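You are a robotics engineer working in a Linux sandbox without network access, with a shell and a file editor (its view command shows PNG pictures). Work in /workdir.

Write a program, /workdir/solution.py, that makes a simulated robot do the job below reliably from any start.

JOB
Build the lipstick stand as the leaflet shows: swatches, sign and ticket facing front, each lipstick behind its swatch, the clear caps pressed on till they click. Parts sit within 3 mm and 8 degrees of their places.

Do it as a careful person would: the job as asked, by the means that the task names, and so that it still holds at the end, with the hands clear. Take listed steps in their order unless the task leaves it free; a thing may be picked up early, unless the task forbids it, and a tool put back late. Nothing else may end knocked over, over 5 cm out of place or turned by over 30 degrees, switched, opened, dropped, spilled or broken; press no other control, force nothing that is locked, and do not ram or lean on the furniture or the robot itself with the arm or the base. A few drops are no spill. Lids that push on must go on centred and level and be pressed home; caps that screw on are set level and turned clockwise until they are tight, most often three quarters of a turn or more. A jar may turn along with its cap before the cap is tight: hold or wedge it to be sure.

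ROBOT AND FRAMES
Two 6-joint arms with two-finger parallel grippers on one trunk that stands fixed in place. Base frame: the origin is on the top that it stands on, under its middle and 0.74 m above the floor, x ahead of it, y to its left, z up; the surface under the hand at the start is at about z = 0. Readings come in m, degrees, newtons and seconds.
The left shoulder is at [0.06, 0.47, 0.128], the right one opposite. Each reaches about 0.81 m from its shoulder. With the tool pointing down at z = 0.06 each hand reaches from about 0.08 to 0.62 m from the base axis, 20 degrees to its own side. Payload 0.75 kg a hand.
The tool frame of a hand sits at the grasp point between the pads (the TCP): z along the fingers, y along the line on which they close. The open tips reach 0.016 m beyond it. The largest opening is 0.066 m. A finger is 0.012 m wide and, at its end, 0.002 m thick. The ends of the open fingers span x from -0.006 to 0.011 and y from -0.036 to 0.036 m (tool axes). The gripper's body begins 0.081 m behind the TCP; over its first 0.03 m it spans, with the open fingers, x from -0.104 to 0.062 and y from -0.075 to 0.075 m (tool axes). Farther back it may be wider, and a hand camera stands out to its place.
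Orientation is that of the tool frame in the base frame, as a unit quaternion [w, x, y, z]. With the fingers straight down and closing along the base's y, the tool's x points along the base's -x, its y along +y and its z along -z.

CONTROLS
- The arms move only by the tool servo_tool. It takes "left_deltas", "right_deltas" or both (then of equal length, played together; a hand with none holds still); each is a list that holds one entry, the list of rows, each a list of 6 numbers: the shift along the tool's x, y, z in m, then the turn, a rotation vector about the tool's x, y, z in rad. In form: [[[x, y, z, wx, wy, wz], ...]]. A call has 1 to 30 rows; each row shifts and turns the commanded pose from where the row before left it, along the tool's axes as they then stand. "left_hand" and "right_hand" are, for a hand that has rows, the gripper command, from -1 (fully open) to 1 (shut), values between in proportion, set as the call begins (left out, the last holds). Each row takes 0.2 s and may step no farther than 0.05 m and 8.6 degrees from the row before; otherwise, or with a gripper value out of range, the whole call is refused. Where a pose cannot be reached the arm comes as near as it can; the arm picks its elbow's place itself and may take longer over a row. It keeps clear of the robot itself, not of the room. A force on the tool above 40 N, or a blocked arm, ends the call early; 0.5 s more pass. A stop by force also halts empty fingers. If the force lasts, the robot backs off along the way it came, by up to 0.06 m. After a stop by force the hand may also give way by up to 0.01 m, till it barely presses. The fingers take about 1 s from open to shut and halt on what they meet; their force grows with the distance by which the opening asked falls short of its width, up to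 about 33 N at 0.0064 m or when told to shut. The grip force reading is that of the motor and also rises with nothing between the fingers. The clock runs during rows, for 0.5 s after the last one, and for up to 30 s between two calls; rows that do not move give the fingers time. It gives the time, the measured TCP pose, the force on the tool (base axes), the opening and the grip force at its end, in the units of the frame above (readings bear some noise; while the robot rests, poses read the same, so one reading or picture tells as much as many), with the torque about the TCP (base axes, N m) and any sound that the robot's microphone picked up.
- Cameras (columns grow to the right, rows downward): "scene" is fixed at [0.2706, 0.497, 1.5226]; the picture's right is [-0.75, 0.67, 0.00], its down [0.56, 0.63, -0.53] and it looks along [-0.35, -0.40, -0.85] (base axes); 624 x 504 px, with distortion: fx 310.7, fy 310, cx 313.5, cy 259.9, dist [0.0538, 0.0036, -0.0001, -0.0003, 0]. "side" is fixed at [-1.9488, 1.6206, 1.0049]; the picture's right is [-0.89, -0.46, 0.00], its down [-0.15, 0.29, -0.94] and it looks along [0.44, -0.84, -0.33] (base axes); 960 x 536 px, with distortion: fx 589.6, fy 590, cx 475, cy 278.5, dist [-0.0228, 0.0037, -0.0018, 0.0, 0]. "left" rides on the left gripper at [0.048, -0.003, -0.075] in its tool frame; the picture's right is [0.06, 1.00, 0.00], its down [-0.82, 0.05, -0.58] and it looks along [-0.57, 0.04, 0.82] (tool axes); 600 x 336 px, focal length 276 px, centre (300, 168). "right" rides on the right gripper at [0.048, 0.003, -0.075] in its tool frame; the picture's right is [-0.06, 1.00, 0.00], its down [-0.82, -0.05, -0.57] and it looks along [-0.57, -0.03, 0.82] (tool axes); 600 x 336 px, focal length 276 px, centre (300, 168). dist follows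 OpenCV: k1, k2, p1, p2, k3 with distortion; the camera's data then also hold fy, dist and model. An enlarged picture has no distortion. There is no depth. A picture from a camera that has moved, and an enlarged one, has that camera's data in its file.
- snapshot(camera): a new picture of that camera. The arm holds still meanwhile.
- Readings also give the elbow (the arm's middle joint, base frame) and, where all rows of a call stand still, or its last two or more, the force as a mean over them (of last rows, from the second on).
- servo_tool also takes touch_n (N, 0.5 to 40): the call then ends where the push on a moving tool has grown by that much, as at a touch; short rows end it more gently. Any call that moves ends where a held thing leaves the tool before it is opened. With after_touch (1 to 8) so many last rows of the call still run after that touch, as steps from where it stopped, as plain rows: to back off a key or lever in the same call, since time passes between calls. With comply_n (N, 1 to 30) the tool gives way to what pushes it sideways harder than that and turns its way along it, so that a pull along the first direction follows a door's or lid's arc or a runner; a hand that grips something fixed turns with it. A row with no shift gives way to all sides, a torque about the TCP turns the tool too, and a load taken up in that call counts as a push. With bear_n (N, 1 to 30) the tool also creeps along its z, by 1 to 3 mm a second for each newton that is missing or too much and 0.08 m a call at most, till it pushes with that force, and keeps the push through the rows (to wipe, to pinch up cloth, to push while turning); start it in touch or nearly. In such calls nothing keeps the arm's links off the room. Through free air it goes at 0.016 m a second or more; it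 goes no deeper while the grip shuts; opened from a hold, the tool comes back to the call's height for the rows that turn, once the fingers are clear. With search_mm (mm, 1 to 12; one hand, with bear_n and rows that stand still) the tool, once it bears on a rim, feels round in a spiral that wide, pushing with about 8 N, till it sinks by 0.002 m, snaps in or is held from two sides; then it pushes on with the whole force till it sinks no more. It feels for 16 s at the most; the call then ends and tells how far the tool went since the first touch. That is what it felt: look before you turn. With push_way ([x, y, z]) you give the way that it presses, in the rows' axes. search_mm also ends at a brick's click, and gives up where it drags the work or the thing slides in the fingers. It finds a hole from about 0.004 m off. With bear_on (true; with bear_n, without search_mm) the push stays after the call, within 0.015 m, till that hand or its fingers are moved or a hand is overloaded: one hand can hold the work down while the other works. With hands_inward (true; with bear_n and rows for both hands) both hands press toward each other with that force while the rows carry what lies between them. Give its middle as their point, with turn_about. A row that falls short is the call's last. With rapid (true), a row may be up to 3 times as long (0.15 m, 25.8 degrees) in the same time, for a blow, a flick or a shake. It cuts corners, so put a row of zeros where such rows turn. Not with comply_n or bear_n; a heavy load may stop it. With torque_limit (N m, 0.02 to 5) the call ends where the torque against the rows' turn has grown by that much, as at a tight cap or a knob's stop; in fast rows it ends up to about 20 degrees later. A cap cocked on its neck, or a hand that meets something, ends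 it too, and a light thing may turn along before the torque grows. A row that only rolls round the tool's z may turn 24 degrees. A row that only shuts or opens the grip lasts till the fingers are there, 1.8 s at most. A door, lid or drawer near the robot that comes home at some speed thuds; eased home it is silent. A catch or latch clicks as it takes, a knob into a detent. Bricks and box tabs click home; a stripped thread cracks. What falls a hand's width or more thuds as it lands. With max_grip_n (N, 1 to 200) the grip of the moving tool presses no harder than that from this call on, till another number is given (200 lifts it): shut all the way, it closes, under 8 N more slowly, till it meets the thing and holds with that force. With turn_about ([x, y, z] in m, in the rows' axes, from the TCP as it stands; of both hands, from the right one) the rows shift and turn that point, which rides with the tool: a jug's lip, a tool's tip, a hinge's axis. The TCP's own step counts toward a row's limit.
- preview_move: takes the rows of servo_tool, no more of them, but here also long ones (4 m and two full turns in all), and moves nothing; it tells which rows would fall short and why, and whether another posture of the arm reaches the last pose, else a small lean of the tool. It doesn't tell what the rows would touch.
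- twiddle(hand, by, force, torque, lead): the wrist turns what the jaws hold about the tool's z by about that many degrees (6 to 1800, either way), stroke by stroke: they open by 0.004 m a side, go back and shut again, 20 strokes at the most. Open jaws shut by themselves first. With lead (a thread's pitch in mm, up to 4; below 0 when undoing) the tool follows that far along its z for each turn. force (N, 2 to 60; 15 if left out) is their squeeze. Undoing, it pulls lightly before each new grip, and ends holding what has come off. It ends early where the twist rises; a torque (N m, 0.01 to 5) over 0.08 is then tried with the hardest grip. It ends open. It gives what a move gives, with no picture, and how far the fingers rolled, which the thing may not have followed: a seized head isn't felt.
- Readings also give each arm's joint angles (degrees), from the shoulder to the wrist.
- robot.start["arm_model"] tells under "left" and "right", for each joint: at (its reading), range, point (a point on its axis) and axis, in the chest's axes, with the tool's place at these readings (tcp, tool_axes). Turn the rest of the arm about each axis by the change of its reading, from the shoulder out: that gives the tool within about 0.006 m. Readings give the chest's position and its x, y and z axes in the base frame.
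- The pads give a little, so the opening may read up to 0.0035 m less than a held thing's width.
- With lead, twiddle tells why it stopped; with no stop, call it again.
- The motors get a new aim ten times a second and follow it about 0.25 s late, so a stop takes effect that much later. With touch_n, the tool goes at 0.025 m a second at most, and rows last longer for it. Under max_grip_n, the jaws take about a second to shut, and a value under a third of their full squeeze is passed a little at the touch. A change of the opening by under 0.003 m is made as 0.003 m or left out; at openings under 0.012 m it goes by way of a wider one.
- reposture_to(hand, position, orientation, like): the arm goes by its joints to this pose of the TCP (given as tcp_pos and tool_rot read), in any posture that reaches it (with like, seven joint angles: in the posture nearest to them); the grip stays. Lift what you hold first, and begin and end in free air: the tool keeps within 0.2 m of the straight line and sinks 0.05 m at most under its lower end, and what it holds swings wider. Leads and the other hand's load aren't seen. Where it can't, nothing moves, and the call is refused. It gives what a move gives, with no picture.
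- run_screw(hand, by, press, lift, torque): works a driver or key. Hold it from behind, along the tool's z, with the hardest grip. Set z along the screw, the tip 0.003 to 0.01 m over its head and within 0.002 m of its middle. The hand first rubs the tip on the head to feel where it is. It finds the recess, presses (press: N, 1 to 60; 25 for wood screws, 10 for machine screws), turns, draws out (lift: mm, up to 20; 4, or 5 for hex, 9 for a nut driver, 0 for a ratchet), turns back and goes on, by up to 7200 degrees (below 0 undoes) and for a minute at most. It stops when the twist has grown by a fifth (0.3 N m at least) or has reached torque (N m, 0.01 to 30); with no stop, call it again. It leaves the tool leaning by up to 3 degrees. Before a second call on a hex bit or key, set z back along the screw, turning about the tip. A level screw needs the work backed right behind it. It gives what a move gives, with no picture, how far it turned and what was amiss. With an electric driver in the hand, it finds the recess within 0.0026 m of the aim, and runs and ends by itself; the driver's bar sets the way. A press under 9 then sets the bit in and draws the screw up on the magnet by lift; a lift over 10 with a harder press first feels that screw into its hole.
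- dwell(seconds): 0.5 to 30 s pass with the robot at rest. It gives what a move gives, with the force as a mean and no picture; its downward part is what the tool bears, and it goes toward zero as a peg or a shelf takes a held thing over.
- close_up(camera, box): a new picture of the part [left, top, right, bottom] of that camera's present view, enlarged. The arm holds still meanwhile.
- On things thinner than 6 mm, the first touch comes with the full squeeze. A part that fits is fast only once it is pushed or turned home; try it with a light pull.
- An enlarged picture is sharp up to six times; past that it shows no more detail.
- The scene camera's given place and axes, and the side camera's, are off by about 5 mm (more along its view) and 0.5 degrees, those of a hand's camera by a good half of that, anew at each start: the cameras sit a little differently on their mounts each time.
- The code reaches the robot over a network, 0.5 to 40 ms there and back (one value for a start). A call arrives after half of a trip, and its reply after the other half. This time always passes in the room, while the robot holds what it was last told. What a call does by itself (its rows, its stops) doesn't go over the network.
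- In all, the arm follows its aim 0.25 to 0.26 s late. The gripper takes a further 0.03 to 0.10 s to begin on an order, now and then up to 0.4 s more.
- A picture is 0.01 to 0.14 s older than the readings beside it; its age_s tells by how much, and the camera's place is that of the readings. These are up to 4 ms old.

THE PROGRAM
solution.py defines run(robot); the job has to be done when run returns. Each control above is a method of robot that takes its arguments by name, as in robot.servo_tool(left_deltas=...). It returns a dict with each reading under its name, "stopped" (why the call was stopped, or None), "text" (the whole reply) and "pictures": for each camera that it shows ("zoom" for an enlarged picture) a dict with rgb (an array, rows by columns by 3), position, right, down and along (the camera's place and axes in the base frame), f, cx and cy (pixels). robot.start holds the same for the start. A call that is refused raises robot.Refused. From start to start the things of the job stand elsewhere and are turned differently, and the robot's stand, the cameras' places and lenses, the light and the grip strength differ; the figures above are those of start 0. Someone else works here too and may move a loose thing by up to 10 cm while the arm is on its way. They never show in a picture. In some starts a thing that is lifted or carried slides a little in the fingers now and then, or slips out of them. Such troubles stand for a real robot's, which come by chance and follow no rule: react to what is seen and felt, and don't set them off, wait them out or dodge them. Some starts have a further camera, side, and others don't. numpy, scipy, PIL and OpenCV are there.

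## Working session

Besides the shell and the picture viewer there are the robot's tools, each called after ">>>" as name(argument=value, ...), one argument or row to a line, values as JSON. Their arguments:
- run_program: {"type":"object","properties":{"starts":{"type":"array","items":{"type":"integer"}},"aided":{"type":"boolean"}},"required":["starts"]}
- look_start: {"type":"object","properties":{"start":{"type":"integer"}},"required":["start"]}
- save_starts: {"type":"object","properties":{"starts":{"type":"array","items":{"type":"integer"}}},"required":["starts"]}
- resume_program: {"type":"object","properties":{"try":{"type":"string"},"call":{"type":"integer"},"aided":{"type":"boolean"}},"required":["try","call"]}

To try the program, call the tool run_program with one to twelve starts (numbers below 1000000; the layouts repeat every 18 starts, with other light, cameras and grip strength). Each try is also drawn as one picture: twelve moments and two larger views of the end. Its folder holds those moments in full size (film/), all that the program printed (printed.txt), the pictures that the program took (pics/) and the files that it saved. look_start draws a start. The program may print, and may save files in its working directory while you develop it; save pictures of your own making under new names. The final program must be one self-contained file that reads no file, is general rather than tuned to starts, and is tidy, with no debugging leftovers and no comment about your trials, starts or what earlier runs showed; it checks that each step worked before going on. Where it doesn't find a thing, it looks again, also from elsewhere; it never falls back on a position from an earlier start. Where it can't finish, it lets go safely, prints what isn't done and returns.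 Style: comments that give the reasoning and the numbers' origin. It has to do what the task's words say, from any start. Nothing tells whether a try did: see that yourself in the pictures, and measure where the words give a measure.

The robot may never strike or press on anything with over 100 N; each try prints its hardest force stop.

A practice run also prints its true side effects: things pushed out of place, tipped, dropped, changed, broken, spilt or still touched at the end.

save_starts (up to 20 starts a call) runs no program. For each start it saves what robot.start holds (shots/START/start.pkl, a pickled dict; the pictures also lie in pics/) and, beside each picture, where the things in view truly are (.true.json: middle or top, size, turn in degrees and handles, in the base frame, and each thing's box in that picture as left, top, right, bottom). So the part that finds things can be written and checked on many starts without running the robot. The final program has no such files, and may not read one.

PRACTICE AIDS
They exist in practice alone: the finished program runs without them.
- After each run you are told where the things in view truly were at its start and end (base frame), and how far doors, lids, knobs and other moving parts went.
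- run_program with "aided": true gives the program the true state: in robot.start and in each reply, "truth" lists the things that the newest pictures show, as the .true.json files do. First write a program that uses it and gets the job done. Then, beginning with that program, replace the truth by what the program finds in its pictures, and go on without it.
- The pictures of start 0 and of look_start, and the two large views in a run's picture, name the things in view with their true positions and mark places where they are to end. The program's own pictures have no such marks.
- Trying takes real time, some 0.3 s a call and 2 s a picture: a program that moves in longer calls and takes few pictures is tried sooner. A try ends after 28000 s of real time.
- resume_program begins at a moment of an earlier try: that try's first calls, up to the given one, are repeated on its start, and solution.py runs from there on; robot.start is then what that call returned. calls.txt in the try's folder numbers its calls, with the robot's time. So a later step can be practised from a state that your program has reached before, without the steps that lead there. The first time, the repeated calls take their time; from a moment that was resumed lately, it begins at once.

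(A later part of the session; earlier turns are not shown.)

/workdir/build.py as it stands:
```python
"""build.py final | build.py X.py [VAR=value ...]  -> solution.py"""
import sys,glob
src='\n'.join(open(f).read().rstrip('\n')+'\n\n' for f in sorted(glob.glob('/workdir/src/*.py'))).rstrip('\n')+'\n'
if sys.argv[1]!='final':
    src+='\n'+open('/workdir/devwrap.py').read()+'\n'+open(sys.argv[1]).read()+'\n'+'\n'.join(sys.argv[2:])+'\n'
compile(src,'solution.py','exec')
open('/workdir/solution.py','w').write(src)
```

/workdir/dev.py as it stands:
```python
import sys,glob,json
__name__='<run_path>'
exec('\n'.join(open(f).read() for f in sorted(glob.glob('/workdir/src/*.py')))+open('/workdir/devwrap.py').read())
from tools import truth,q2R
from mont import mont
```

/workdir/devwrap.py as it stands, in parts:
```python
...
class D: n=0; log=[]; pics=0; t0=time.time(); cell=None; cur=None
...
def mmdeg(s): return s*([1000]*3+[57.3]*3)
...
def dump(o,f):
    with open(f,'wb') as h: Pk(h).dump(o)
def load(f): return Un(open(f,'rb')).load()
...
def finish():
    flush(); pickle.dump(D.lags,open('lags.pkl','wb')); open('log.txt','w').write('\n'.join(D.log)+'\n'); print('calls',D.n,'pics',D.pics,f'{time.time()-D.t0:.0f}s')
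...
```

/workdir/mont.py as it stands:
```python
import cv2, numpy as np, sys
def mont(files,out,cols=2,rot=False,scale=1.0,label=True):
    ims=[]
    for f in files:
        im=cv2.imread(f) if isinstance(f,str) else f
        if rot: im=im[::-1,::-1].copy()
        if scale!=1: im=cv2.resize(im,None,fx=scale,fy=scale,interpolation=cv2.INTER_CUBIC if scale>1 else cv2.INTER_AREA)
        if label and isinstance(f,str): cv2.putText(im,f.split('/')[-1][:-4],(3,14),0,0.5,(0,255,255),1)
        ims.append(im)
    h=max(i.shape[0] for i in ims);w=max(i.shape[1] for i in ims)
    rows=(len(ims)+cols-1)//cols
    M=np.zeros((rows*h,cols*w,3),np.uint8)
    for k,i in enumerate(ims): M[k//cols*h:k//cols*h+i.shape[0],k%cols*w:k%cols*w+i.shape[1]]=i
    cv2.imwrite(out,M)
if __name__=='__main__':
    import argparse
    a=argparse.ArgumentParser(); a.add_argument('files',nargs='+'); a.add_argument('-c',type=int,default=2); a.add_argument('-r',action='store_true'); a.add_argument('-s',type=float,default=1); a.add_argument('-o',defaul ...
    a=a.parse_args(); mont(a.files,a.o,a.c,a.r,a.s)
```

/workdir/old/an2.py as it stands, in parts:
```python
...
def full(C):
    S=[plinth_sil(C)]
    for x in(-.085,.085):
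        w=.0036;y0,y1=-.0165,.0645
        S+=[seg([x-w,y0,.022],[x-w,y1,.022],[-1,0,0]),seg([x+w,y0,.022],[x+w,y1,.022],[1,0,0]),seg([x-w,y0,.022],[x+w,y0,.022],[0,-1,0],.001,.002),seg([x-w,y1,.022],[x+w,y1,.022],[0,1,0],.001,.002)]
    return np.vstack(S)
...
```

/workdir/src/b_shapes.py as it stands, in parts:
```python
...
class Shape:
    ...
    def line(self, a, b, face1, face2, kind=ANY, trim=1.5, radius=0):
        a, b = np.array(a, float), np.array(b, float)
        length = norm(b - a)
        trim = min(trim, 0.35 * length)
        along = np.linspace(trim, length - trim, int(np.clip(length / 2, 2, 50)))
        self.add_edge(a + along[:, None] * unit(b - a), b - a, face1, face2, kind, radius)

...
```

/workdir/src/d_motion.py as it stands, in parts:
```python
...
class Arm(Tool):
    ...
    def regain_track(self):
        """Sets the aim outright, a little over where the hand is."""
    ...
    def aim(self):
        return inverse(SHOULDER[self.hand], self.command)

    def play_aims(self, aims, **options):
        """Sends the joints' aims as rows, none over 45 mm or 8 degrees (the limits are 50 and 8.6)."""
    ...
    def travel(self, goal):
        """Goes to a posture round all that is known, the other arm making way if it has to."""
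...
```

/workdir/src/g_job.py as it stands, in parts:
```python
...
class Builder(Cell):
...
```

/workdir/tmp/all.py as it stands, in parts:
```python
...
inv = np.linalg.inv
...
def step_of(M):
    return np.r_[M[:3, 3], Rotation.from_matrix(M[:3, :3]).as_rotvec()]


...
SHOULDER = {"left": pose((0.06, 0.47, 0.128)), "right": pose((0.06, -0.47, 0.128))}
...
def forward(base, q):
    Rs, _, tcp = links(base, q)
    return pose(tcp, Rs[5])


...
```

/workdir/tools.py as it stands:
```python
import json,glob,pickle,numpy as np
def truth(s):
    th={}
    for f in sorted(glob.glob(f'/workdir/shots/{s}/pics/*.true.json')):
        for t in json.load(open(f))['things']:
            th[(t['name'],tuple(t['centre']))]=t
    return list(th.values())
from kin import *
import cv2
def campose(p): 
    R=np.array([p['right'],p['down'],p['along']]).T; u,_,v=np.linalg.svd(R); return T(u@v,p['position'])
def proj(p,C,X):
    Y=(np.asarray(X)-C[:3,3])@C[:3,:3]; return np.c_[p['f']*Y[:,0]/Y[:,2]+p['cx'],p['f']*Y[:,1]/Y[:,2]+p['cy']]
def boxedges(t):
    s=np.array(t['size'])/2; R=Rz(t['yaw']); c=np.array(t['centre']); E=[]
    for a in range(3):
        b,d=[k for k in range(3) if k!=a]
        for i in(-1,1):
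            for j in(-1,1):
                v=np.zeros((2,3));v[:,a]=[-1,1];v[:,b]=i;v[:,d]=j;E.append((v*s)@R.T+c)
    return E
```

```bash
cd /workdir && cut -d']' -f2- runs/013_start0/log.txt | sed 's/  */ /g'
```

```text
 follow_chain right 11 dq [-0.08 0.11 -0.36 0.01 0.29 0.01] mm [ 0.19 -0.5 1.09] F [-6.6, -2.3, -3.8] w=66.0
 1x.01 [ 0.02 0.04 -0.08 -0.01 0.04 0.01] [ 0.14 -0.36 -0.62 0.12 -0.43 0.36] 0.86 0.7
 1x.01 [0. 0. 0. 0. 0. 0.] [ 0.15 -0.35 -0.63 0.13 -0.44 0.37] 1.13 0.7
 1x.01 [0. 0. 0. 0. 0. 0.] [ 0.16 -0.34 -0.64 0.14 -0.45 0.38] 0.80 0.8
 1x.01 [0. 0. 0. 0. 0. 0.] [ 0.17 -0.33 -0.65 0.15 -0.46 0.39] 0.74 0.7
 1x.01 [0. 0. 0. 0. 0. 0.] [ 0.18 -0.32 -0.66 0.16 -0.47 0.4 ] 0.72 0.7
 1x.01 [0. 0. 0. 0. 0. 0.] [ 0.19 -0.31 -0.67 0.17 -0.48 0.41] 0.74 0.8
 1x.01 [ 0.04 0.07 -0.16 -0.04 -0.02 0.03] [ 0.16 -0.37 -0.52 0.22 -0.47 0.39] 0.74 0.7
 1x.01 [ 0.06 0.01 -0.02 -0.01 0.01 0.06] [ 0.11 -0.37 -0.51 0.25 -0.5 0.34] 0.85 0.8
 1x.01 [ 0.01 0.01 -0.01 -0. 0.01 0.01] [ 0.11 -0.37 -0.51 0.26 -0.51 0.34] 1.10 0.7
 1x.01 [0. 0. 0. 0. 0. 0.] [ 0.12 -0.36 -0.52 0.27 -0.52 0.35] 0.84 0.7
 1x.01 [ 0.01 -0.07 0.15 0.1 -0.46 0.19] [ 0.12 -0.28 -0.68 0.18 -0.07 0.18] 0.91 0.8
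 1x.01 [ 0.02 -0. -0. 0.1 -0.03 0.04] [ 0.11 -0.26 -0.69 0.08 -0.06 0.15] 0.88 0.7
 1x.01 [0. 0. 0. 0. 0. 0.] [ 0.12 -0.25 -0.7 0.09 -0.07 0.16] 0.86 0.7
 1x.01 [0. 0. 0. 0. 0. 0.] [ 0.13 -0.24 -0.71 0.1 -0.08 0.17] 0.93 0.8
 1x.01 [-0.01 0.1 -0.18 0. 0.07 -0.02] [ 0.15 -0.34 -0.54 0.11 -0.16 0.2 ] 0.83 0.7
 1x.01 [ 0.1 -0.06 0.08 -0.02 -0.01 0.09] [ 0.06 -0.27 -0.63 0.15 -0.17 0.12] 1.12 0.8
 1x.01 [0. 0. 0. 0. 0. 0.] [ 0.07 -0.26 -0.64 0.16 -0.18 0.13] 0.85 0.7
 1x.01 [0. 0. 0. 0. 0. 0.] [ 0.08 -0.25 -0.65 0.17 -0.19 0.14] 0.89 0.8
 1x.01 [0. 0. 0. 0. 0. 0.] [ 0.09 -0.24 -0.66 0.18 -0.2 0.15] 0.92 0.7
 1x.01 [0. 0. 0. 0. 0. 0.] [ 0.1 -0.23 -0.67 0.19 -0.21 0.16] 0.83 0.7
 1x.01 [ 0.01 0.22 -0.38 -0. 0.16 -0.02] [ 0.1 -0.44 -0.3 0.2 -0.37 0.18] 0.59 0.8
 1x.01 [ 0. 0.05 -0.07 -0. 0.02 -0. ] [ 0.11 -0.48 -0.25 0.21 -0.4 0.19] 0.56 0.7
 1x.01 [ 0.02 -0.09 0.14 -0.04 -0.16 0.03] [ 0.1 -0.38 -0.4 0.26 -0.25 0.18] 1.11 0.7
 1x.01 [-0.02 0.24 -0.34 0. 0.1 -0.03] [ 0.13 -0.61 -0.07 0.26 -0.36 0.22] 0.87 0.8
 1x.03 [0. 0. 0. 0. 0. 0.] [ 0.16 -0.58 -0.1 0.29 -0.39 0.25] 0.89 0.7
 1x.03 [ 0.12 0.1 -0. 0.01 0.03 0.13] [ 0.07 -0.65 -0.12 0.32 -0.45 0.15] 0.94 0.7
 1x.03 [0. 0. 0. 0. 0. 0.] [ 0.1 -0.62 -0.15 0.35 -0.48 0.18] 0.86 0.8
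 1x.03 [ 0.07 0.04 -0.08 0.07 -0.1 -0.03] [ 0.06 -0.63 -0.1 0.31 -0.41 0.24] 0.96 0.7
 1x.03 [ 0. 0.22 -0.3 -0. 0.08 -0.01] [ 0.08 -0.82 0.17 0.34 -0.52 0.28] 0.93 0.7
 1x.03 [ 0.03 -0.02 0.04 -0.05 -0.11 0.14] [ 0.09 -0.76 0.1 0.42 -0.45 0.16] 1.09 0.8
 1x.03 [ 0.04 -0.01 0.01 0.35 0.01 0.1 ] [ 0.08 -0.73 0.06 0.1 -0.48 0.1 ] 1.10 0.8
 1x.03 [ 0.01 -0.02 0.02 -0.02 -0.12 -0.1 ] [ 0.1 -0.68 0.01 0.15 -0.39 0.23] 0.97 0.8
 1x.03 [0. 0. 0. 0. 0. 0.] [ 0.13 -0.65 -0.02 0.18 -0.42 0.26] 0.87 0.7
 1x.03 [ 0.1 -0. 0.02 0.1 -0.04 0.01] [ 0.06 -0.62 -0.07 0.12 -0.41 0.29] 0.79 0.7
 1x.03 [0. 0. 0. 0. 0. 0.] [ 0.09 -0.59 -0.1 0.15 -0.44 0.32] 0.77 0.8
 1x.03 [ 0.06 0.21 -0.19 -0.1 0.13 0.15] [ 0.06 -0.77 0.05 0.28 -0.6 0.2 ] 0.80 0.7
 1x.03 [0. 0. 0. 0. 0. 0.] [ 0.09 -0.74 0.02 0.31 -0.63 0.23] 0.97 0.7
 1x.03 [ 0.04 0.09 0.11 0.04 -0.09 -0.04] [ 0.08 -0.8 -0.11 0.3 -0.57 0.3 ] 0.70 0.8
 1x.03 [ 0.05 0.04 -0.06 0.06 -0.12 0.06] [ 0.06 -0.82 -0.08 0.27 -0.49 0.27] 0.55 0.7
 1x.03 [-0.05 -0.07 0.09 0.09 -0.17 -0.02] [ 0.14 -0.72 -0.2 0.21 -0.35 0.32] 0.56 0.8
 1x.1 [ 0.09 0.08 -0.11 -0.02 0.04 0.08] [ 0.15 -0.7 -0.18 0.33 -0.49 0.34] 0.55 0.7
 1x.1 [ 0.11 0.07 -0.12 0.03 -0.07 0.23] [ 0.14 -0.67 -0.16 0.4 -0.52 0.21] 0.78 0.7
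 1x.1 [ 0.1 0.05 0.02 -0.06 -0.16 0.11] [ 0.14 -0.62 -0.28 0.56 -0.46 0.2 ] 0.81 0.8
 1x.1 [ 0.08 0.13 -0.26 0.56 0.07 0.14] [ 0.16 -0.65 -0.12 0.1 -0.64 0.16] 1.07 0.7
 1x.1 [ 0.03 0.25 -0.37 -0.06 0.02 0.13] [ 0.24 -0.8 0.15 0.26 -0.75 0.13] 0.90 0.7
 1x.1 [ 0.09 0.33 -0.48 0.05 0.02 0.09] [ 0.24 -1.03 0.53 0.31 -0.87 0.14] 0.91 0.8
 1x.1 [ 0.01 0.03 0.25 0.22 -0.73 -0.01] [ 0.34 -0.97 0.18 0.19 -0.24 0.26] 0.89 0.7
 1x.1 [ 0.19 -0.02 0.05 -0.02 -0.02 -0.04] [ 0.25 -0.84 0.03 0.31 -0.32 0.4 ] 0.91 0.8
 1x.1 [ 0.21 -0.06 0.07 -0.07 -0.09 0.09] [ 0.14 -0.68 -0.14 0.48 -0.33 0.41] 0.87 0.7
 1x.1 [-0.03 0.05 -0.05 0.62 0.03 0.05] [ 0.27 -0.63 -0.2 -0.03 -0.46 0.46] 0.90 0.7
 1x.1 [-0. 0.12 -0.09 -0.02 -0.03 0.12] [ 0.37 -0.65 -0.21 0.08 -0.53 0.44] 1.05 0.8
 1x.1 [ 0.18 0.06 -0.03 -0.05 -0.01 0.18] [ 0.29 -0.61 -0.28 0.23 -0.62 0.36] 0.88 0.7
 30x.003 [ 0. 0.07 0. -0. -0.07 0.01] [ 0.38 -0.59 -0.37 0.32 -0.64 0.44] 7.08 6.5
 30x.003 [ 0. 0.01 -0.03 -0. 0.02 -0. ] [ 0.47 -0.51 -0.43 0.41 -0.75 0.53] 7.28 6.6
 30x.003 [-0.01 0.02 -0.03 0. 0.01 -0.01] [ 0.56 -0.44 -0.5 0.5 -0.85 0.63] 7.23 6.5
 30x.003 [0. 0. 0. 0. 0. 0.] [ 0.65 -0.35 -0.59 0.59 -0.94 0.72] 7.14 6.6
 30x.003 [0. 0. 0. 0. 0. 0.] [ 0.74 -0.26 -0.68 0.68 -1.03 0.81] 6.42 6.5
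 30x.003 [0. 0. 0. 0. 0. 0.] [ 0.83 -0.17 -0.77 0.77 -1.12 0.9 ] 6.43 6.6
 10x.01 [ 0.2 0.02 -0.03 0.11 -0.14 0.34] [ 0.73 -0.09 -0.84 0.76 -1.08 0.66] 2.66 2.5
 10x.01 [ 0.07 -0. -0.01 0.07 -0.12 -0.03] [ 0.76 0.02 -0.92 0.79 -1.05 0.79] 2.80 2.8
 10x.01 [ 0.23 0.09 -0.17 0.2 -0.23 0.15] [ 0.63 0.03 -0.86 0.69 -0.93 0.74] 2.95 2.5
 10x.01 [ 0.03 -0.11 0.28 0.03 -0.44 -0.05] [ 0.7 0.24 -1.24 0.75 -0.59 0.89] 2.77 2.5
 10x.01 [-0.01 0.06 0.06 0.53 -0.05 -0.04] [ 0.81 0.28 -1.4 0.33 -0.64 1.03] 2.95 2.6
 10x.01 [-0.03 -0.02 0.03 0.01 -0.01 -0.02] [ 0.94 0.4 -1.52 0.42 -0.73 1.15] 2.73 2.5
 10x.01 [-0.06 -0.11 0.24 0.15 -0.44 -0.02] [ 1.1 0.61 -1.86 0.37 -0.39 1.27] 2.95 2.6
 10x.01 [ 0.17 0.12 -0.12 -0.1 -0.08 0.28] [ 1.03 0.59 -1.84 0.57 -0.41 1.09] 2.76 2.5
 10x.01 [ 0.11 -0.02 0.1 -0.03 -0.07 0.11] [ 1.02 0.71 -2.05 0.7 -0.44 1.08] 2.70 2.5
 10x.01 [ 0.02 -0.04 0.15 0.5 -0.41 -0. ] [ 1.1 0.85 -2.3 0.3 -0.12 1.18] 2.58 2.6
 10x.03 [ 0.4 -0.04 0.22 -0.06 -0.28 0.53] [ 1. 1.19 -2.82 0.66 -0.14 0.95] 2.39 2.5
 10x.03 [ 0.15 0.04 -0.2 0.52 -0.65 0.11] [ 1.15 1.45 -2.92 0.44 0.21 1.15] 2.39 2.6
 10x.03 [ 0.22 0.06 -0.05 0.4 -0.41 0.16] [ 1.24 1.69 -3.17 0.34 0.31 1.29] 2.57 2.5
 10x.03 [ 0.3 0.31 -0.25 0.36 0.05 -0.01] [ 1.24 1.68 -3.21 0.28 -0.04 1.6 ] 2.37 2.6
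 10x.03 [ 0.21 0.1 0.08 0.49 -0.51 0.52] [ 1.33 1.88 -3.59 0.09 0.17 1.38] 2.36 2.5
 10x.03 [ 0.36 0.21 -0.33 0.27 -0.5 0.27] [ 1.27 1.97 -3.56 0.12 0.37 1.41] 2.56 2.5
 10x.03 [ 0.25 0.37 -0.34 0.46 -0.25 0.18] [ 1.32 1.9 -3.53 -0.04 0.32 1.53] 2.39 2.6
 10x.03 [ 0.38 0.23 -0.14 0.11 -0.4 0.4 ] [ 1.24 1.97 -3.69 0.15 0.42 1.43] 2.39 2.5
 10x.03 [ 0.16 0.19 -0.1 0.68 -0.24 -0.12] [ 1.38 2.08 -3.89 -0.23 0.36 1.84] 2.62 2.6
 10x.03 [ 0.36 0.19 -0.08 -0.12 -0.36 0.47] [ 1.32 2.2 -4.11 0.2 0.41 1.68] 2.40 2.5
 1x.3 [ 0.25 0.5 -0.47 0.38 -0.09 0.29] [ 1.37 2. -3.94 0.12 0.2 1.69] 0.75 0.7
 1x.3 [ 0.19 -0.08 0.04 0.57 -0.84 0.12] [ 1.48 2.38 -4.27 -0.15 0.74 1.87] 0.77 0.8
 1x.3 [ 0.34 0.38 -0.17 0.18 -0.09 0.36] [ 1.44 2.3 -4.4 -0.03 0.52 1.82] 0.77 0.7
 1x.3 [ 0.21 0.15 -0.08 0.42 -0.54 0.48] [ 1.53 2.45 -4.62 -0.14 0.76 1.63] 0.95 0.8
 1x.3 [ 0.47 0.52 -0.53 0.26 0.09 0.37] [ 1.36 2.23 -4.39 -0.1 0.37 1.56] 0.76 0.7
 1x.3 [ 0.31 0.23 -0.27 0.19 -0.84 -0.04] [ 1.35 2.3 -4.42 0.01 0.91 1.91] 0.94 0.9
 1x.3 [ 0.41 -0.03 0.12 0.06 -0.08 0.65] [ 1.25 2.63 -4.84 0.25 0.68 1.56] 0.74 0.8
 1x.3 [ 0.25 0.24 -0.12 0.61 -0.83 0.16] [ 1.3 2.69 -5.02 -0.06 1.21 1.7 ] 0.83 0.9
 1x.3 [ 0.36 0.46 -0.45 0.22 0.2 0.37] [ 1.24 2.53 -4.87 0.03 0.72 1.64] 0.58 0.8
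 1x.3 [ 0.24 0.61 -0.73 0.32 -0.08 0.26] [ 1.3 2.21 -4.44 0.01 0.5 1.68] 0.58 0.7
```

```bash
cd /workdir && cat > a2.py <<'EOF'
from dev import *
o=pickle.load(open('runs/013_start0/out.pkl','rb'))
np.set_printoptions(precision=2)
M0=forward(SHOULDER['right'],o[0][2]);C0=forward(SHOULDER['right'],o[0][1])
for k,(tag,a,q,t,cl,j) in enumerate(o):
    if k in range(0,30) or k in range(41,66) or k>78:
        j=np.array(j)[[0,1,3,4,5,6]]
        print(tag,j,q-j,mmdeg(step_of(inv(M0)@forward(SHOULDER['right'],q))),mmdeg(step_of(inv(C0)@forward(SHOULDER['right'],a))))
EOF
python a2.py | sed 's/  */ /g'
```

```text
load [22.7 8.2 66.5 -9.3 92.2 12.4] [-0.04 -0.08 0.09 -0. -0.07 0.04] [ 0. -0. 0. 0. -0. 0.] [ 0. -0. -0. 0. -0. -0.]
1x.01 [22.7 8.2 66.4 -9.3 92.2 12.4] [-0.01 -0.03 0.11 -0.01 -0.03 0.05] [-0.15 0.17 -0.08 0. 0. -0. ] [-0.06 0.13 0.02 -0.01 -0.01 0. ]
1x.01 [22.7 8.2 66.4 -9.3 92.2 12.4] [-0.01 -0.03 0.11 -0.01 -0.03 0.05] [-0.15 0.17 -0.08 0. 0. -0. ] [-0.11 0.26 0.04 -0.03 -0.02 0. ]
1x.01 [22.7 8.2 66.4 -9.3 92.2 12.4] [-0.01 -0.03 0.11 -0.01 -0.03 0.05] [-0.15 0.17 -0.08 0. 0. -0. ] [-0.17 0.39 0.06 -0.04 -0.03 0. ]
1x.01 [22.7 8.2 66.4 -9.3 92.2 12.4] [-0.01 -0.03 0.11 -0.01 -0.03 0.05] [-0.15 0.17 -0.08 0. 0. -0. ] [-0.23 0.53 0.07 -0.06 -0.03 0. ]
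1x.01 [22.7 8.2 66.4 -9.3 92.2 12.4] [-0.01 -0.03 0.11 -0.01 -0.03 0.05] [-0.15 0.17 -0.08 0. 0. -0. ] [-0.28 0.66 0.09 -0.07 -0.04 0. ]
1x.01 [22.7 8.2 66.4 -9.3 92.2 12.4] [-0.01 -0.03 0.11 -0.01 -0.03 0.05] [-0.15 0.17 -0.08 0. 0. -0. ] [-0.34 0.79 0.11 -0.09 -0.05 0. ]
1x.01 [22.7 8.3 66.2 -9.3 92.2 12.4] [ 0.03 -0.06 0.15 -0.05 -0.05 0.08] [-0.8 0.46 -0.36 0.01 -0.11 0. ] [-0.4 0.92 0.13 -0.1 -0.06 0. ]
1x.01 [22.7 8.3 66.2 -9.3 92.2 12.5] [ 0.09 -0.05 0.13 -0.07 -0.03 0.04] [-0.77 0.86 -0.41 0.01 -0.11 0. ] [-0.45 1.05 0.15 -0.12 -0.07 0. ]
1x.01 [22.7 8.3 66.2 -9.3 92.2 12.5] [ 0.1 -0.04 0.12 -0.07 -0.03 0.05] [-0.78 0.96 -0.41 0.01 -0.11 0. ] [-0.51 1.18 0.16 -0.13 -0.08 0. ]
1x.01 [22.7 8.3 66.2 -9.3 92.2 12.5] [ 0.1 -0.04 0.12 -0.07 -0.03 0.05] [-0.78 0.96 -0.41 0.01 -0.11 0. ] [-0.56 1.31 0.18 -0.15 -0.08 0. ]
1x.01 [22.7 8.3 66.3 -9.2 91.8 12.6] [ 0.11 -0.11 0.17 -0.07 -0.09 0.13] [-1.67 1.64 -0.25 -0.18 -0.47 0.16] [-0.62 1.44 0.2 -0.16 -0.09 0. ]
1x.01 [22.8 8.3 66.2 -9.2 91.8 12.7] [ 0.03 -0.12 0.27 0.04 -0.11 0.07] [-1.66 2.15 -0.31 -0.29 -0.47 0.18] [-0.68 1.58 0.22 -0.18 -0.1 0. ]
1x.01 [22.8 8.3 66.2 -9.2 91.8 12.7] [ 0.03 -0.12 0.27 0.04 -0.11 0.07] [-1.66 2.15 -0.31 -0.29 -0.47 0.18] [-0.73 1.71 0.24 -0.19 -0.11 0. ]
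1x.01 [22.8 8.3 66.2 -9.2 91.8 12.7] [ 0.03 -0.12 0.27 0.04 -0.11 0.07] [-1.66 2.15 -0.31 -0.29 -0.47 0.18] [-0.79 1.84 0.26 -0.21 -0.12 0. ]
1x.01 [22.8 8.3 66.2 -9.2 91.8 12.7] [ 0.02 -0.01 0.09 0.04 -0.04 0.05] [-2.11 2.17 -0.4 -0.29 -0.47 0.18] [-0.85 1.97 0.27 -0.22 -0.13 0. ]
1x.01 [22.9 8.3 66.2 -9.2 91.8 12.8] [ 0.02 -0.07 0.17 0.01 -0.04 0.04] [-1.71 2.73 -0.56 -0.29 -0.47 0.18] [-0.9 2.1 0.29 -0.24 -0.14 0. ]
1x.01 [22.9 8.3 66.2 -9.2 91.8 12.8] [ 0.02 -0.07 0.17 0.01 -0.04 0.04] [-1.71 2.73 -0.56 -0.29 -0.47 0.18] [-0.96 2.23 0.31 -0.25 -0.14 0. ]
1x.01 [22.9 8.3 66.2 -9.2 91.8 12.8] [ 0.02 -0.07 0.17 0.01 -0.04 0.04] [-1.71 2.73 -0.56 -0.29 -0.47 0.18] [-1.01 2.37 0.33 -0.27 -0.15 0. ]
1x.01 [22.9 8.3 66.2 -9.2 91.8 12.8] [ 0.02 -0.07 0.17 0.01 -0.04 0.04] [-1.71 2.73 -0.56 -0.29 -0.47 0.18] [-1.07 2.5 0.35 -0.28 -0.16 0. ]
1x.01 [22.9 8.3 66.2 -9.2 91.8 12.8] [ 0.02 -0.07 0.17 0.01 -0.04 0.04] [-1.71 2.73 -0.56 -0.29 -0.47 0.18] [-1.13 2.63 0.36 -0.3 -0.17 0. ]
1x.01 [22.9 8.5 66. -9.2 91.8 12.8] [ 0.03 -0.05 -0.01 0.01 0.11 0.03] [-2.64 2.97 -0.76 -0.29 -0.47 0.18] [-1.18 2.76 0.38 -0.31 -0.18 0. ]
1x.01 [22.9 8.5 66. -9.2 91.8 12.8] [ 0.03 -0. -0.07 0.01 0.13 0.03] [-2.85 3.04 -0.71 -0.29 -0.47 0.18] [-1.24 2.89 0.4 -0.33 -0.19 0. ]
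1x.01 [22.9 8.5 66. -9.2 91.8 12.8] [ 0.05 -0.09 0.07 -0.03 -0.03 0.05] [-2.85 3.04 -0.71 -0.28 -0.59 0.18] [-1.29 3.02 0.42 -0.34 -0.19 0. ]
1x.01 [22.9 8.7 65.7 -9.2 91.8 12.8] [ 0.03 -0.05 0.03 -0.02 0.07 0.02] [-3.87 3.19 -0.56 -0.28 -0.59 0.18] [-1.35 3.16 0.44 -0.35 -0.2 0. ]
1x.03 [22.9 8.7 65.7 -9.2 91.8 12.8] [ 0.03 -0.05 0.03 -0.02 0.07 0.02] [-3.87 3.19 -0.56 -0.28 -0.59 0.18] [-1.52 3.55 0.49 -0.4 -0.23 0. ]
1x.03 [23. 8.8 65.7 -9.2 91.8 12.8] [ 0.05 -0.05 0.02 -0.02 0.1 0.15] [-3.74 4.27 0.12 -0.29 -0.47 0.18] [-1.68 3.95 0.54 -0.44 -0.25 0.01]
1x.03 [23. 8.8 65.7 -9.2 91.8 12.8] [ 0.05 -0.05 0.02 -0.02 0.1 0.15] [-3.74 4.27 0.12 -0.29 -0.47 0.18] [-1.85 4.34 0.6 -0.49 -0.28 0.01]
1x.03 [23.1 8.9 65.6 -9.2 91.8 12.9] [ 0.02 -0.11 0.04 0.05 0. 0.02] [-4.23 5.19 -0.05 -0.41 -0.6 0.09] [-2.02 4.74 0.65 -0.53 -0.3 0.01]
1x.03 [23.1 9.1 65.2 -9.2 91.9 12.9] [ 0.03 -0.09 0.14 0.05 -0.02 0.01] [-5.16 5.46 0.16 -0.41 -0.6 0.09] [-2.18 5.14 0.7 -0.58 -0.33 0.01]
1x.1 [23.5 9.4 65.1 -8.7 91.5 13.3] [-0.01 -0.08 0.16 -0.01 -0.08 -0.02] [-6.47 10.53 1.84 -0.98 -0.76 0.05] [-4.52 10.84 1.45 -1.22 -0.68 0.02]
1x.1 [23.6 9.4 65.1 -8.7 91.3 13.4] [ 0. -0.01 0.04 0.02 0.05 0.11] [-7. 11.65 1.66 -1.07 -0.88 0.19] [-5.06 12.17 1.62 -1.37 -0.76 0.02]
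1x.1 [23.7 9.6 65. -8.7 91.3 13.6] [ 0. -0.16 0.16 -0.04 -0.11 0.02] [-7.43 12.41 2. -1.06 -0.99 0.19] [-5.59 13.51 1.79 -1.52 -0.84 0.02]
1x.1 [23.8 9.6 64.8 -8.2 91.3 13.7] [-0.02 -0.03 0.1 0.02 -0.03 0.06] [-7.62 15. 1.57 -1.64 -0.92 0.26] [-6.12 14.84 1.96 -1.67 -0.92 0.03]
1x.1 [23.8 9.9 64.5 -8.2 91.3 13.8] [ 0. -0.08 0.03 -0.04 -0.02 0.09] [-9.01 15.39 1.69 -1.61 -1.03 0.38] [-6.64 16.18 2.12 -1.82 -1. 0.03]
1x.1 [23.9 10.2 64. -8.2 91.3 13.9] [-0. -0.05 0.05 0.01 -0. 0.08] [-10.65 16.75 1.77 -1.72 -1.15 0.4 ] [-7.16 17.52 2.29 -1.97 -1.08 0.03]
1x.1 [24. 10.3 64.2 -8. 90.6 13.9] [-0.1 -0.11 0.1 0.03 -0.03 0.06] [-12.13 18.22 3.25 -2.04 -1.54 0.34] [-7.68 18.86 2.45 -2.12 -1.16 0.04]
1x.1 [24.1 10.3 64.2 -8. 90.6 13.9] [-0.01 -0.14 0.15 0.01 -0.05 0.02] [-11.74 19.6 3.11 -2.07 -1.55 0.11] [-8.19 20.21 2.61 -2.27 -1.24 0.04]
1x.1 [24.3 10.3 64.2 -8. 90.6 14. ] [ 0. -0.2 0.22 -0.06 -0.14 0.01] [-11.52 20.93 2.7 -2.08 -1.67 0. ] [-8.7 21.56 2.77 -2.43 -1.31 0.05]
1x.1 [24.3 10.3 64.2 -7.5 90.6 14. ] [-0.03 -0.15 0.18 0.05 -0.11 0.06] [-11.14 22.82 2.81 -2.66 -1.48 0.07] [-9.2 22.91 2.93 -2.58 -1.39 0.05]
1x.1 [24.3 10.4 64.1 -7.5 90.6 14.2] [-0.03 -0.13 0.19 0.04 -0.14 -0.02] [-11.64 22.98 3.34 -2.65 -1.48 0.18] [-9.7 24.26 3.08 -2.73 -1.47 0.06]
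1x.1 [24.4 10.5 64.1 -7.5 90.6 14.3] [ 0.05 -0.17 0.16 -0.01 -0.15 0.06] [-11.58 24.32 3.5 -2.65 -1.48 0.18] [-10.2 25.61 3.24 -2.88 -1.54 0.06]
30x.003 [24.4 10.6 64. -7.5 90.6 14.3] [ 0.05 -0.2 0.26 -0.01 -0.22 0.07] [-11.87 24.51 4.07 -2.65 -1.48 0.18] [-10.65 26.83 3.37 -3.02 -1.61 0.07]
30x.003 [24.4 10.6 64. -7.5 90.6 14.3] [ 0.05 -0.19 0.23 -0.01 -0.2 0.07] [-11.89 24.5 3.97 -2.65 -1.48 0.18] [-11.09 28.05 3.51 -3.16 -1.68 0.07]
30x.003 [24.4 10.6 64. -7.5 90.6 14.3] [ 0.05 -0.17 0.21 -0.01 -0.19 0.06] [-11.99 24.49 4. -2.65 -1.48 0.18] [-11.53 29.28 3.64 -3.3 -1.75 0.08]
30x.003 [24.4 10.6 64. -7.5 90.6 14.3] [ 0.05 -0.17 0.21 -0.01 -0.19 0.06] [-11.99 24.49 4. -2.65 -1.48 0.18] [-11.96 30.5 3.78 -3.43 -1.81 0.08]
30x.003 [24.4 10.6 64. -7.5 90.6 14.3] [ 0.05 -0.17 0.21 -0.01 -0.19 0.06] [-11.99 24.49 4. -2.65 -1.48 0.18] [-12.39 31.73 3.91 -3.57 -1.88 0.09]
30x.003 [24.4 10.6 64. -7.5 90.6 14.3] [ 0.05 -0.17 0.21 -0.01 -0.19 0.06] [-11.99 24.49 4. -2.65 -1.48 0.18] [-12.82 32.96 4.04 -3.71 -1.94 0.09]
10x.01 [24.7 10.6 64. -7.4 90.4 14.6] [-0.05 -0.15 0.18 0. -0.13 0.1 ] [-12.16 26.57 3.72 -2.85 -1.61 0.33] [-13.3 34.32 4.18 -3.87 -2.02 0.1 ]
10x.01 [24.7 10.6 64. -7.3 90.3 14.7] [ 0.02 -0.16 0.16 -0.03 -0.16 -0.03] [-12.45 27.42 3.5 -2.97 -1.73 0.24] [-13.77 35.69 4.33 -4.02 -2.09 0.1 ]
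10x.01 [25. 10.6 64. -7.1 89.9 14.8] [-0.05 -0.07 -0. -0.03 0.02 0.02] [-13.31 30.2 3.01 -3.3 -1.99 0.18] [-14.23 37.06 4.47 -4.17 -2.16 0.11]
10x.01 [25. 10.6 64. -7.1 89.6 14.7] [-0.02 -0.18 0.28 0.01 -0.12 0.07] [-13.69 30.77 3.47 -3.41 -2.24 0.08] [-14.69 38.43 4.61 -4.33 -2.23 0.12]
10x.01 [25. 10.6 64.2 -6.5 89.5 14.7] [-0.03 -0.12 0.14 -0.07 -0.07 0.03] [-13.23 32.62 4.19 -3.9 -2.04 0.03] [-15.15 39.81 4.74 -4.48 -2.31 0.12]
10x.01 [24.9 10.6 64.2 -6.5 89.5 14.7] [ 0.04 -0.14 0.16 -0.06 -0.08 0.01] [-13.19 32.42 4.2 -3.9 -2.04 0.03] [-15.61 41.18 4.88 -4.64 -2.38 0.13]
10x.01 [24.9 10.6 64.3 -6.5 89.2 14.7] [-0.02 -0.25 0.3 0.09 -0.22 -0.01] [-13.76 32.66 4.53 -4.11 -2.3 0.06] [-16.06 42.56 5.01 -4.8 -2.45 0.14]
1x.3 [28.2 12.6 62.9 -2.6 84.8 17.9] [ 0.01 -0.04 0.18 0.04 -0.01 -0.03] [-23.67 79.36 7.68 -9.83 -4.54 0.2 ] [-29.68 93.27 8.76 -10.54 -4.64 0.52]
1x.3 [28.4 12.7 62.9 -2. 84.1 17.9] [-0. -0.22 0.21 0.01 -0.15 0.09] [-25.2 83.38 6.2 -10.71 -5.2 0.22] [-30.59 97.58 8.98 -11.03 -4.79 0.56]
1x.3 [28.7 13. 62.7 -1.7 84. 18.3] [ 0.04 -0.14 0.24 -0.11 -0.13 0.04] [-25.2 87.45 7.94 -10.96 -4.99 0.24] [-31.45 101.9 9.19 -11.53 -4.94 0.61]
1x.3 [29. 13.2 62.6 -1.4 83.5 18.8] [-0.05 -0.19 0.26 0. -0.17 0.03] [-26.29 91.33 7.92 -11.58 -5.26 0.57] [-32.29 106.23 9.37 -12.02 -5.09 0.65]
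1x.3 [29.4 13.6 62.2 -1.1 83.4 19.1] [ 0.02 -0.07 0.13 -0.04 0.02 0.1 ] [-26.47 96.83 8.63 -11.96 -5.06 0.5 ] [-33.08 110.57 9.55 -12.52 -5.23 0.7 ]
1x.3 [29.7 13.8 62. -1. 82.6 19.1] [ 0.03 -0.04 0.06 0.05 -0.02 0.05] [-29.17 101.23 8.04 -12.52 -5.83 0.24] [-33.84 114.92 9.71 -13.01 -5.36 0.75]
1x.3 [30.1 13.9 62. -0.8 82.6 19.7] [ 0.03 -0.17 0.18 -0.09 -0.09 0.1 ] [-27.77 104.68 7.72 -12.73 -5.73 0.5 ] [-34.56 119.28 9.85 -13.51 -5.49 0.8 ]
1x.3 [30.4 14.1 61.9 -0.2 81.8 19.9] [-0.02 -0.13 0.16 -0.08 -0.12 0.06] [-29.54 109.99 7.93 -13.62 -6.16 0.51] [-35.25 123.65 9.98 -14.01 -5.62 0.85]
1x.3 [30.7 14.5 61.6 0. 81.8 20.3] [ 0.04 -0.07 0.01 -0.07 0.07 0.02] [-29.27 114.26 8.86 -13.88 -5.84 0.53] [-35.89 128.03 10.1 -14.51 -5.74 0.9 ]
1x.3 [31. 15.1 60.8 0.3 81.8 20.5] [-0.02 -0.05 0.08 -0.05 -0.01 0.08] [-31.08 118.57 9.5 -14.33 -5.87 0.59] [-36.51 132.41 10.2 -15.02 -5.85 0.96]
```

```bash
cd /workdir && cat > x2.py <<'EOF'
def run(robot):
    D.robot=robot; c=Builder(robot); c.explored=True
    arm=c.arms[1]; arm.regain_track(); out=[]
    q0=np.array([25,12,70,-12,85,10.]); arm.travel(q0)
    rng=np.random.default_rng(1); bias=np.array([0,-.9,-.2,0,0,0]); S=np.array([.6,1.6,1.3,1.1,1.1,1.1])
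    def go(tag,aims):
        q=arm.q; a0=arm.aim(); arm.play_aims(aims); out.append((tag,a0,aims[-1],q,arm.q,c.reply['right_joint angles'],c.reply['right_contact_force']))
    for k in range(120):
        go('1',[arm.q+bias+S*rng.uniform(-1,1,6)*(1 if k%3 else 2)+.1*(q0-arm.q)])
    for k in range(45):
        a0=arm.aim(); a=arm.q+bias+2*S*rng.uniform(-1,1,6)+.1*(q0-arm.q)
        go('4',[a0+(a-a0)*(i+1)/4 for i in range(4)])
    for k in range(25):
        a=arm.q+bias+.3*rng.uniform(-1,1,6)+.2*(q0-arm.q); K=np.array([.5,-1.5,-1.2,1,1,1])
        go('kick',[a+K,a+K,a])
    for k in range(25):
        a=arm.q+bias+.3*rng.uniform(-1,1,6)+.2*(q0-arm.q); K=np.array([.5,-1.5,-1.2,1,1,1])
        go('ring',[a+K,a-.8*K,a+.6*K,a-.4*K,a])
    pickle.dump(out,open('out.pkl','wb'))
    finish()
EOF
python build.py x2.py; cat > a3.py <<'EOF'
from dev import *
import sys
o=pickle.load(open(sorted(glob.glob('runs/*/out.pkl'))[-1],'rb'))
W=250;im=np.full((W*4,W*6,3),255,'u1')
for r,tag in enumerate(('1','4','kick','ring')):
    X=np.array([e[2]-e[3] for e in o if e[0]==tag]);Y=np.array([e[2]-e[4] for e in o if e[0]==tag])
    if tag in('kick','ring'): print(tag,Y.mean(0),Y.std(0),np.diff(Y,axis=0).std(0)/1.41)
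    for j in range(6):
        S=[1.3,3.4,2.8,2.4,2.4,2.4][j];b=[0,-.9,-.2,0,0,0][j]
        f=lambda x,y:(int(j*W+W/2+(x-b)/S*W/2),int(r*W+W/2-(y-b)/S*W))
        for g in np.arange(-3,3.1,.5):
            if abs(g)<S: cv2.line(im,f(g+b,b-S/2),f(g+b,b+S/2),(225,)*3)
            if abs(g)<S/2: cv2.line(im,f(b-S,g+b),f(b+S,g+b),(225,)*3)
        cv2.rectangle(im,(j*W,r*W),(j*W+W,r*W+W),(0,0,0))
        for k,(x,y) in enumerate(zip(X[:,j],Y[:,j])): cv2.circle(im,f(x,y),2,(255-int(255*k/len(X)),0,int(255*k/len(X))),-1)
cv2.imwrite('tmp/m.png',im)
EOF
```

```text
(no output)
```

>>> run_program(
  starts=[0],
  aided=true,
)

```text
start 0: the program ran to its end; ended at 222 s after 217 calls; force stops 0; side effects: none; picture: runs/014_start0/film.png
truly, at the start (base frame, m): lipstick stand plinth middle [0.27, 0.021, 0.011], turned -85.0 degrees; stepped side panel middle [0.291, 0.26, 0.066], turned -90.0 degrees; stepped side panel middle [0.291, 0.2, 0.066], turned -90.0 degrees; pale swatch bar middle [0.289, -0.251, 0.008], turned -79.0 degrees; dark swatch bar middle [0.406, -0.226, 0.008], turned -92.0 degrees; header sign middle [0.403, 0.28, 0.047], turned -90.0 degrees; white swab cup middle [0.087, 0.207, 0.021], turned -65.0 degrees; grey swab cup middle [0.174, 0.249, 0.021], turned -62.0 degrees; beige lipstick middle [0.222, -0.291, 0.034], turned -93.0 degrees; pink lipstick middle [0.127, -0.089, 0.034], turned -63.0 degrees; orange lipstick middle [0.239, -0.43, 0.034], turned -120.0 degrees; red lipstick middle [0.1, -0.174, 0.034], turned -66.0 degrees; purple lipstick middle [0.097, -0.287, 0.034], turned -126.0 degrees; brown lipstick middle [0.218, -0.234, 0.034], turned -88.0 degrees; lipstick stand leaflet middle [0.551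, -0.194, 0.133], turned -92.0 degrees
truly, at the end (base frame, m): lipstick stand plinth middle [0.27, 0.021, 0.011], turned -85.0 degrees; stepped side panel middle [0.291, 0.26, 0.066], turned -90.0 degrees; stepped side panel middle [0.291, 0.2, 0.066], turned -90.0 degrees; pale swatch bar middle [0.289, -0.251, 0.008], turned -79.0 degrees; dark swatch bar middle [0.406, -0.226, 0.008], turned -92.0 degrees; header sign middle [0.403, 0.28, 0.047], turned -90.0 degrees; white swab cup middle [0.087, 0.207, 0.021], turned -65.0 degrees; grey swab cup middle [0.174, 0.249, 0.021], turned -62.0 degrees; beige lipstick middle [0.222, -0.291, 0.034], turned -93.0 degrees; pink lipstick middle [0.127, -0.089, 0.034], turned -63.0 degrees; orange lipstick middle [0.239, -0.43, 0.034], turned -120.0 degrees; red lipstick middle [0.1, -0.174, 0.034], turned -66.0 degrees; purple lipstick middle [0.097, -0.287, 0.034], turned -126.0 degrees; brown lipstick middle [0.218, -0.234, 0.034], turned -88.0 degrees; lipstick stand leaflet middle [0.551, -0.194, 0.133], turned -92.0 degrees
calls 217 pics 0 260s
```

```bash
cd /workdir && python a3.py
```

```text
kick [-0.23 -0.26 -0.34 -0.21 -0.11 -0.32] [0.11 0.16 0.3  0.15 0.23 0.17] [0.08 0.12 0.3  0.12 0.28 0.17]
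ring [-0.06 -0.65 -0.67 -0.04 -0.   -0.  ] [0.09 0.15 0.25 0.08 0.17 0.13] [0.08 0.16 0.25 0.09 0.18 0.13]
```

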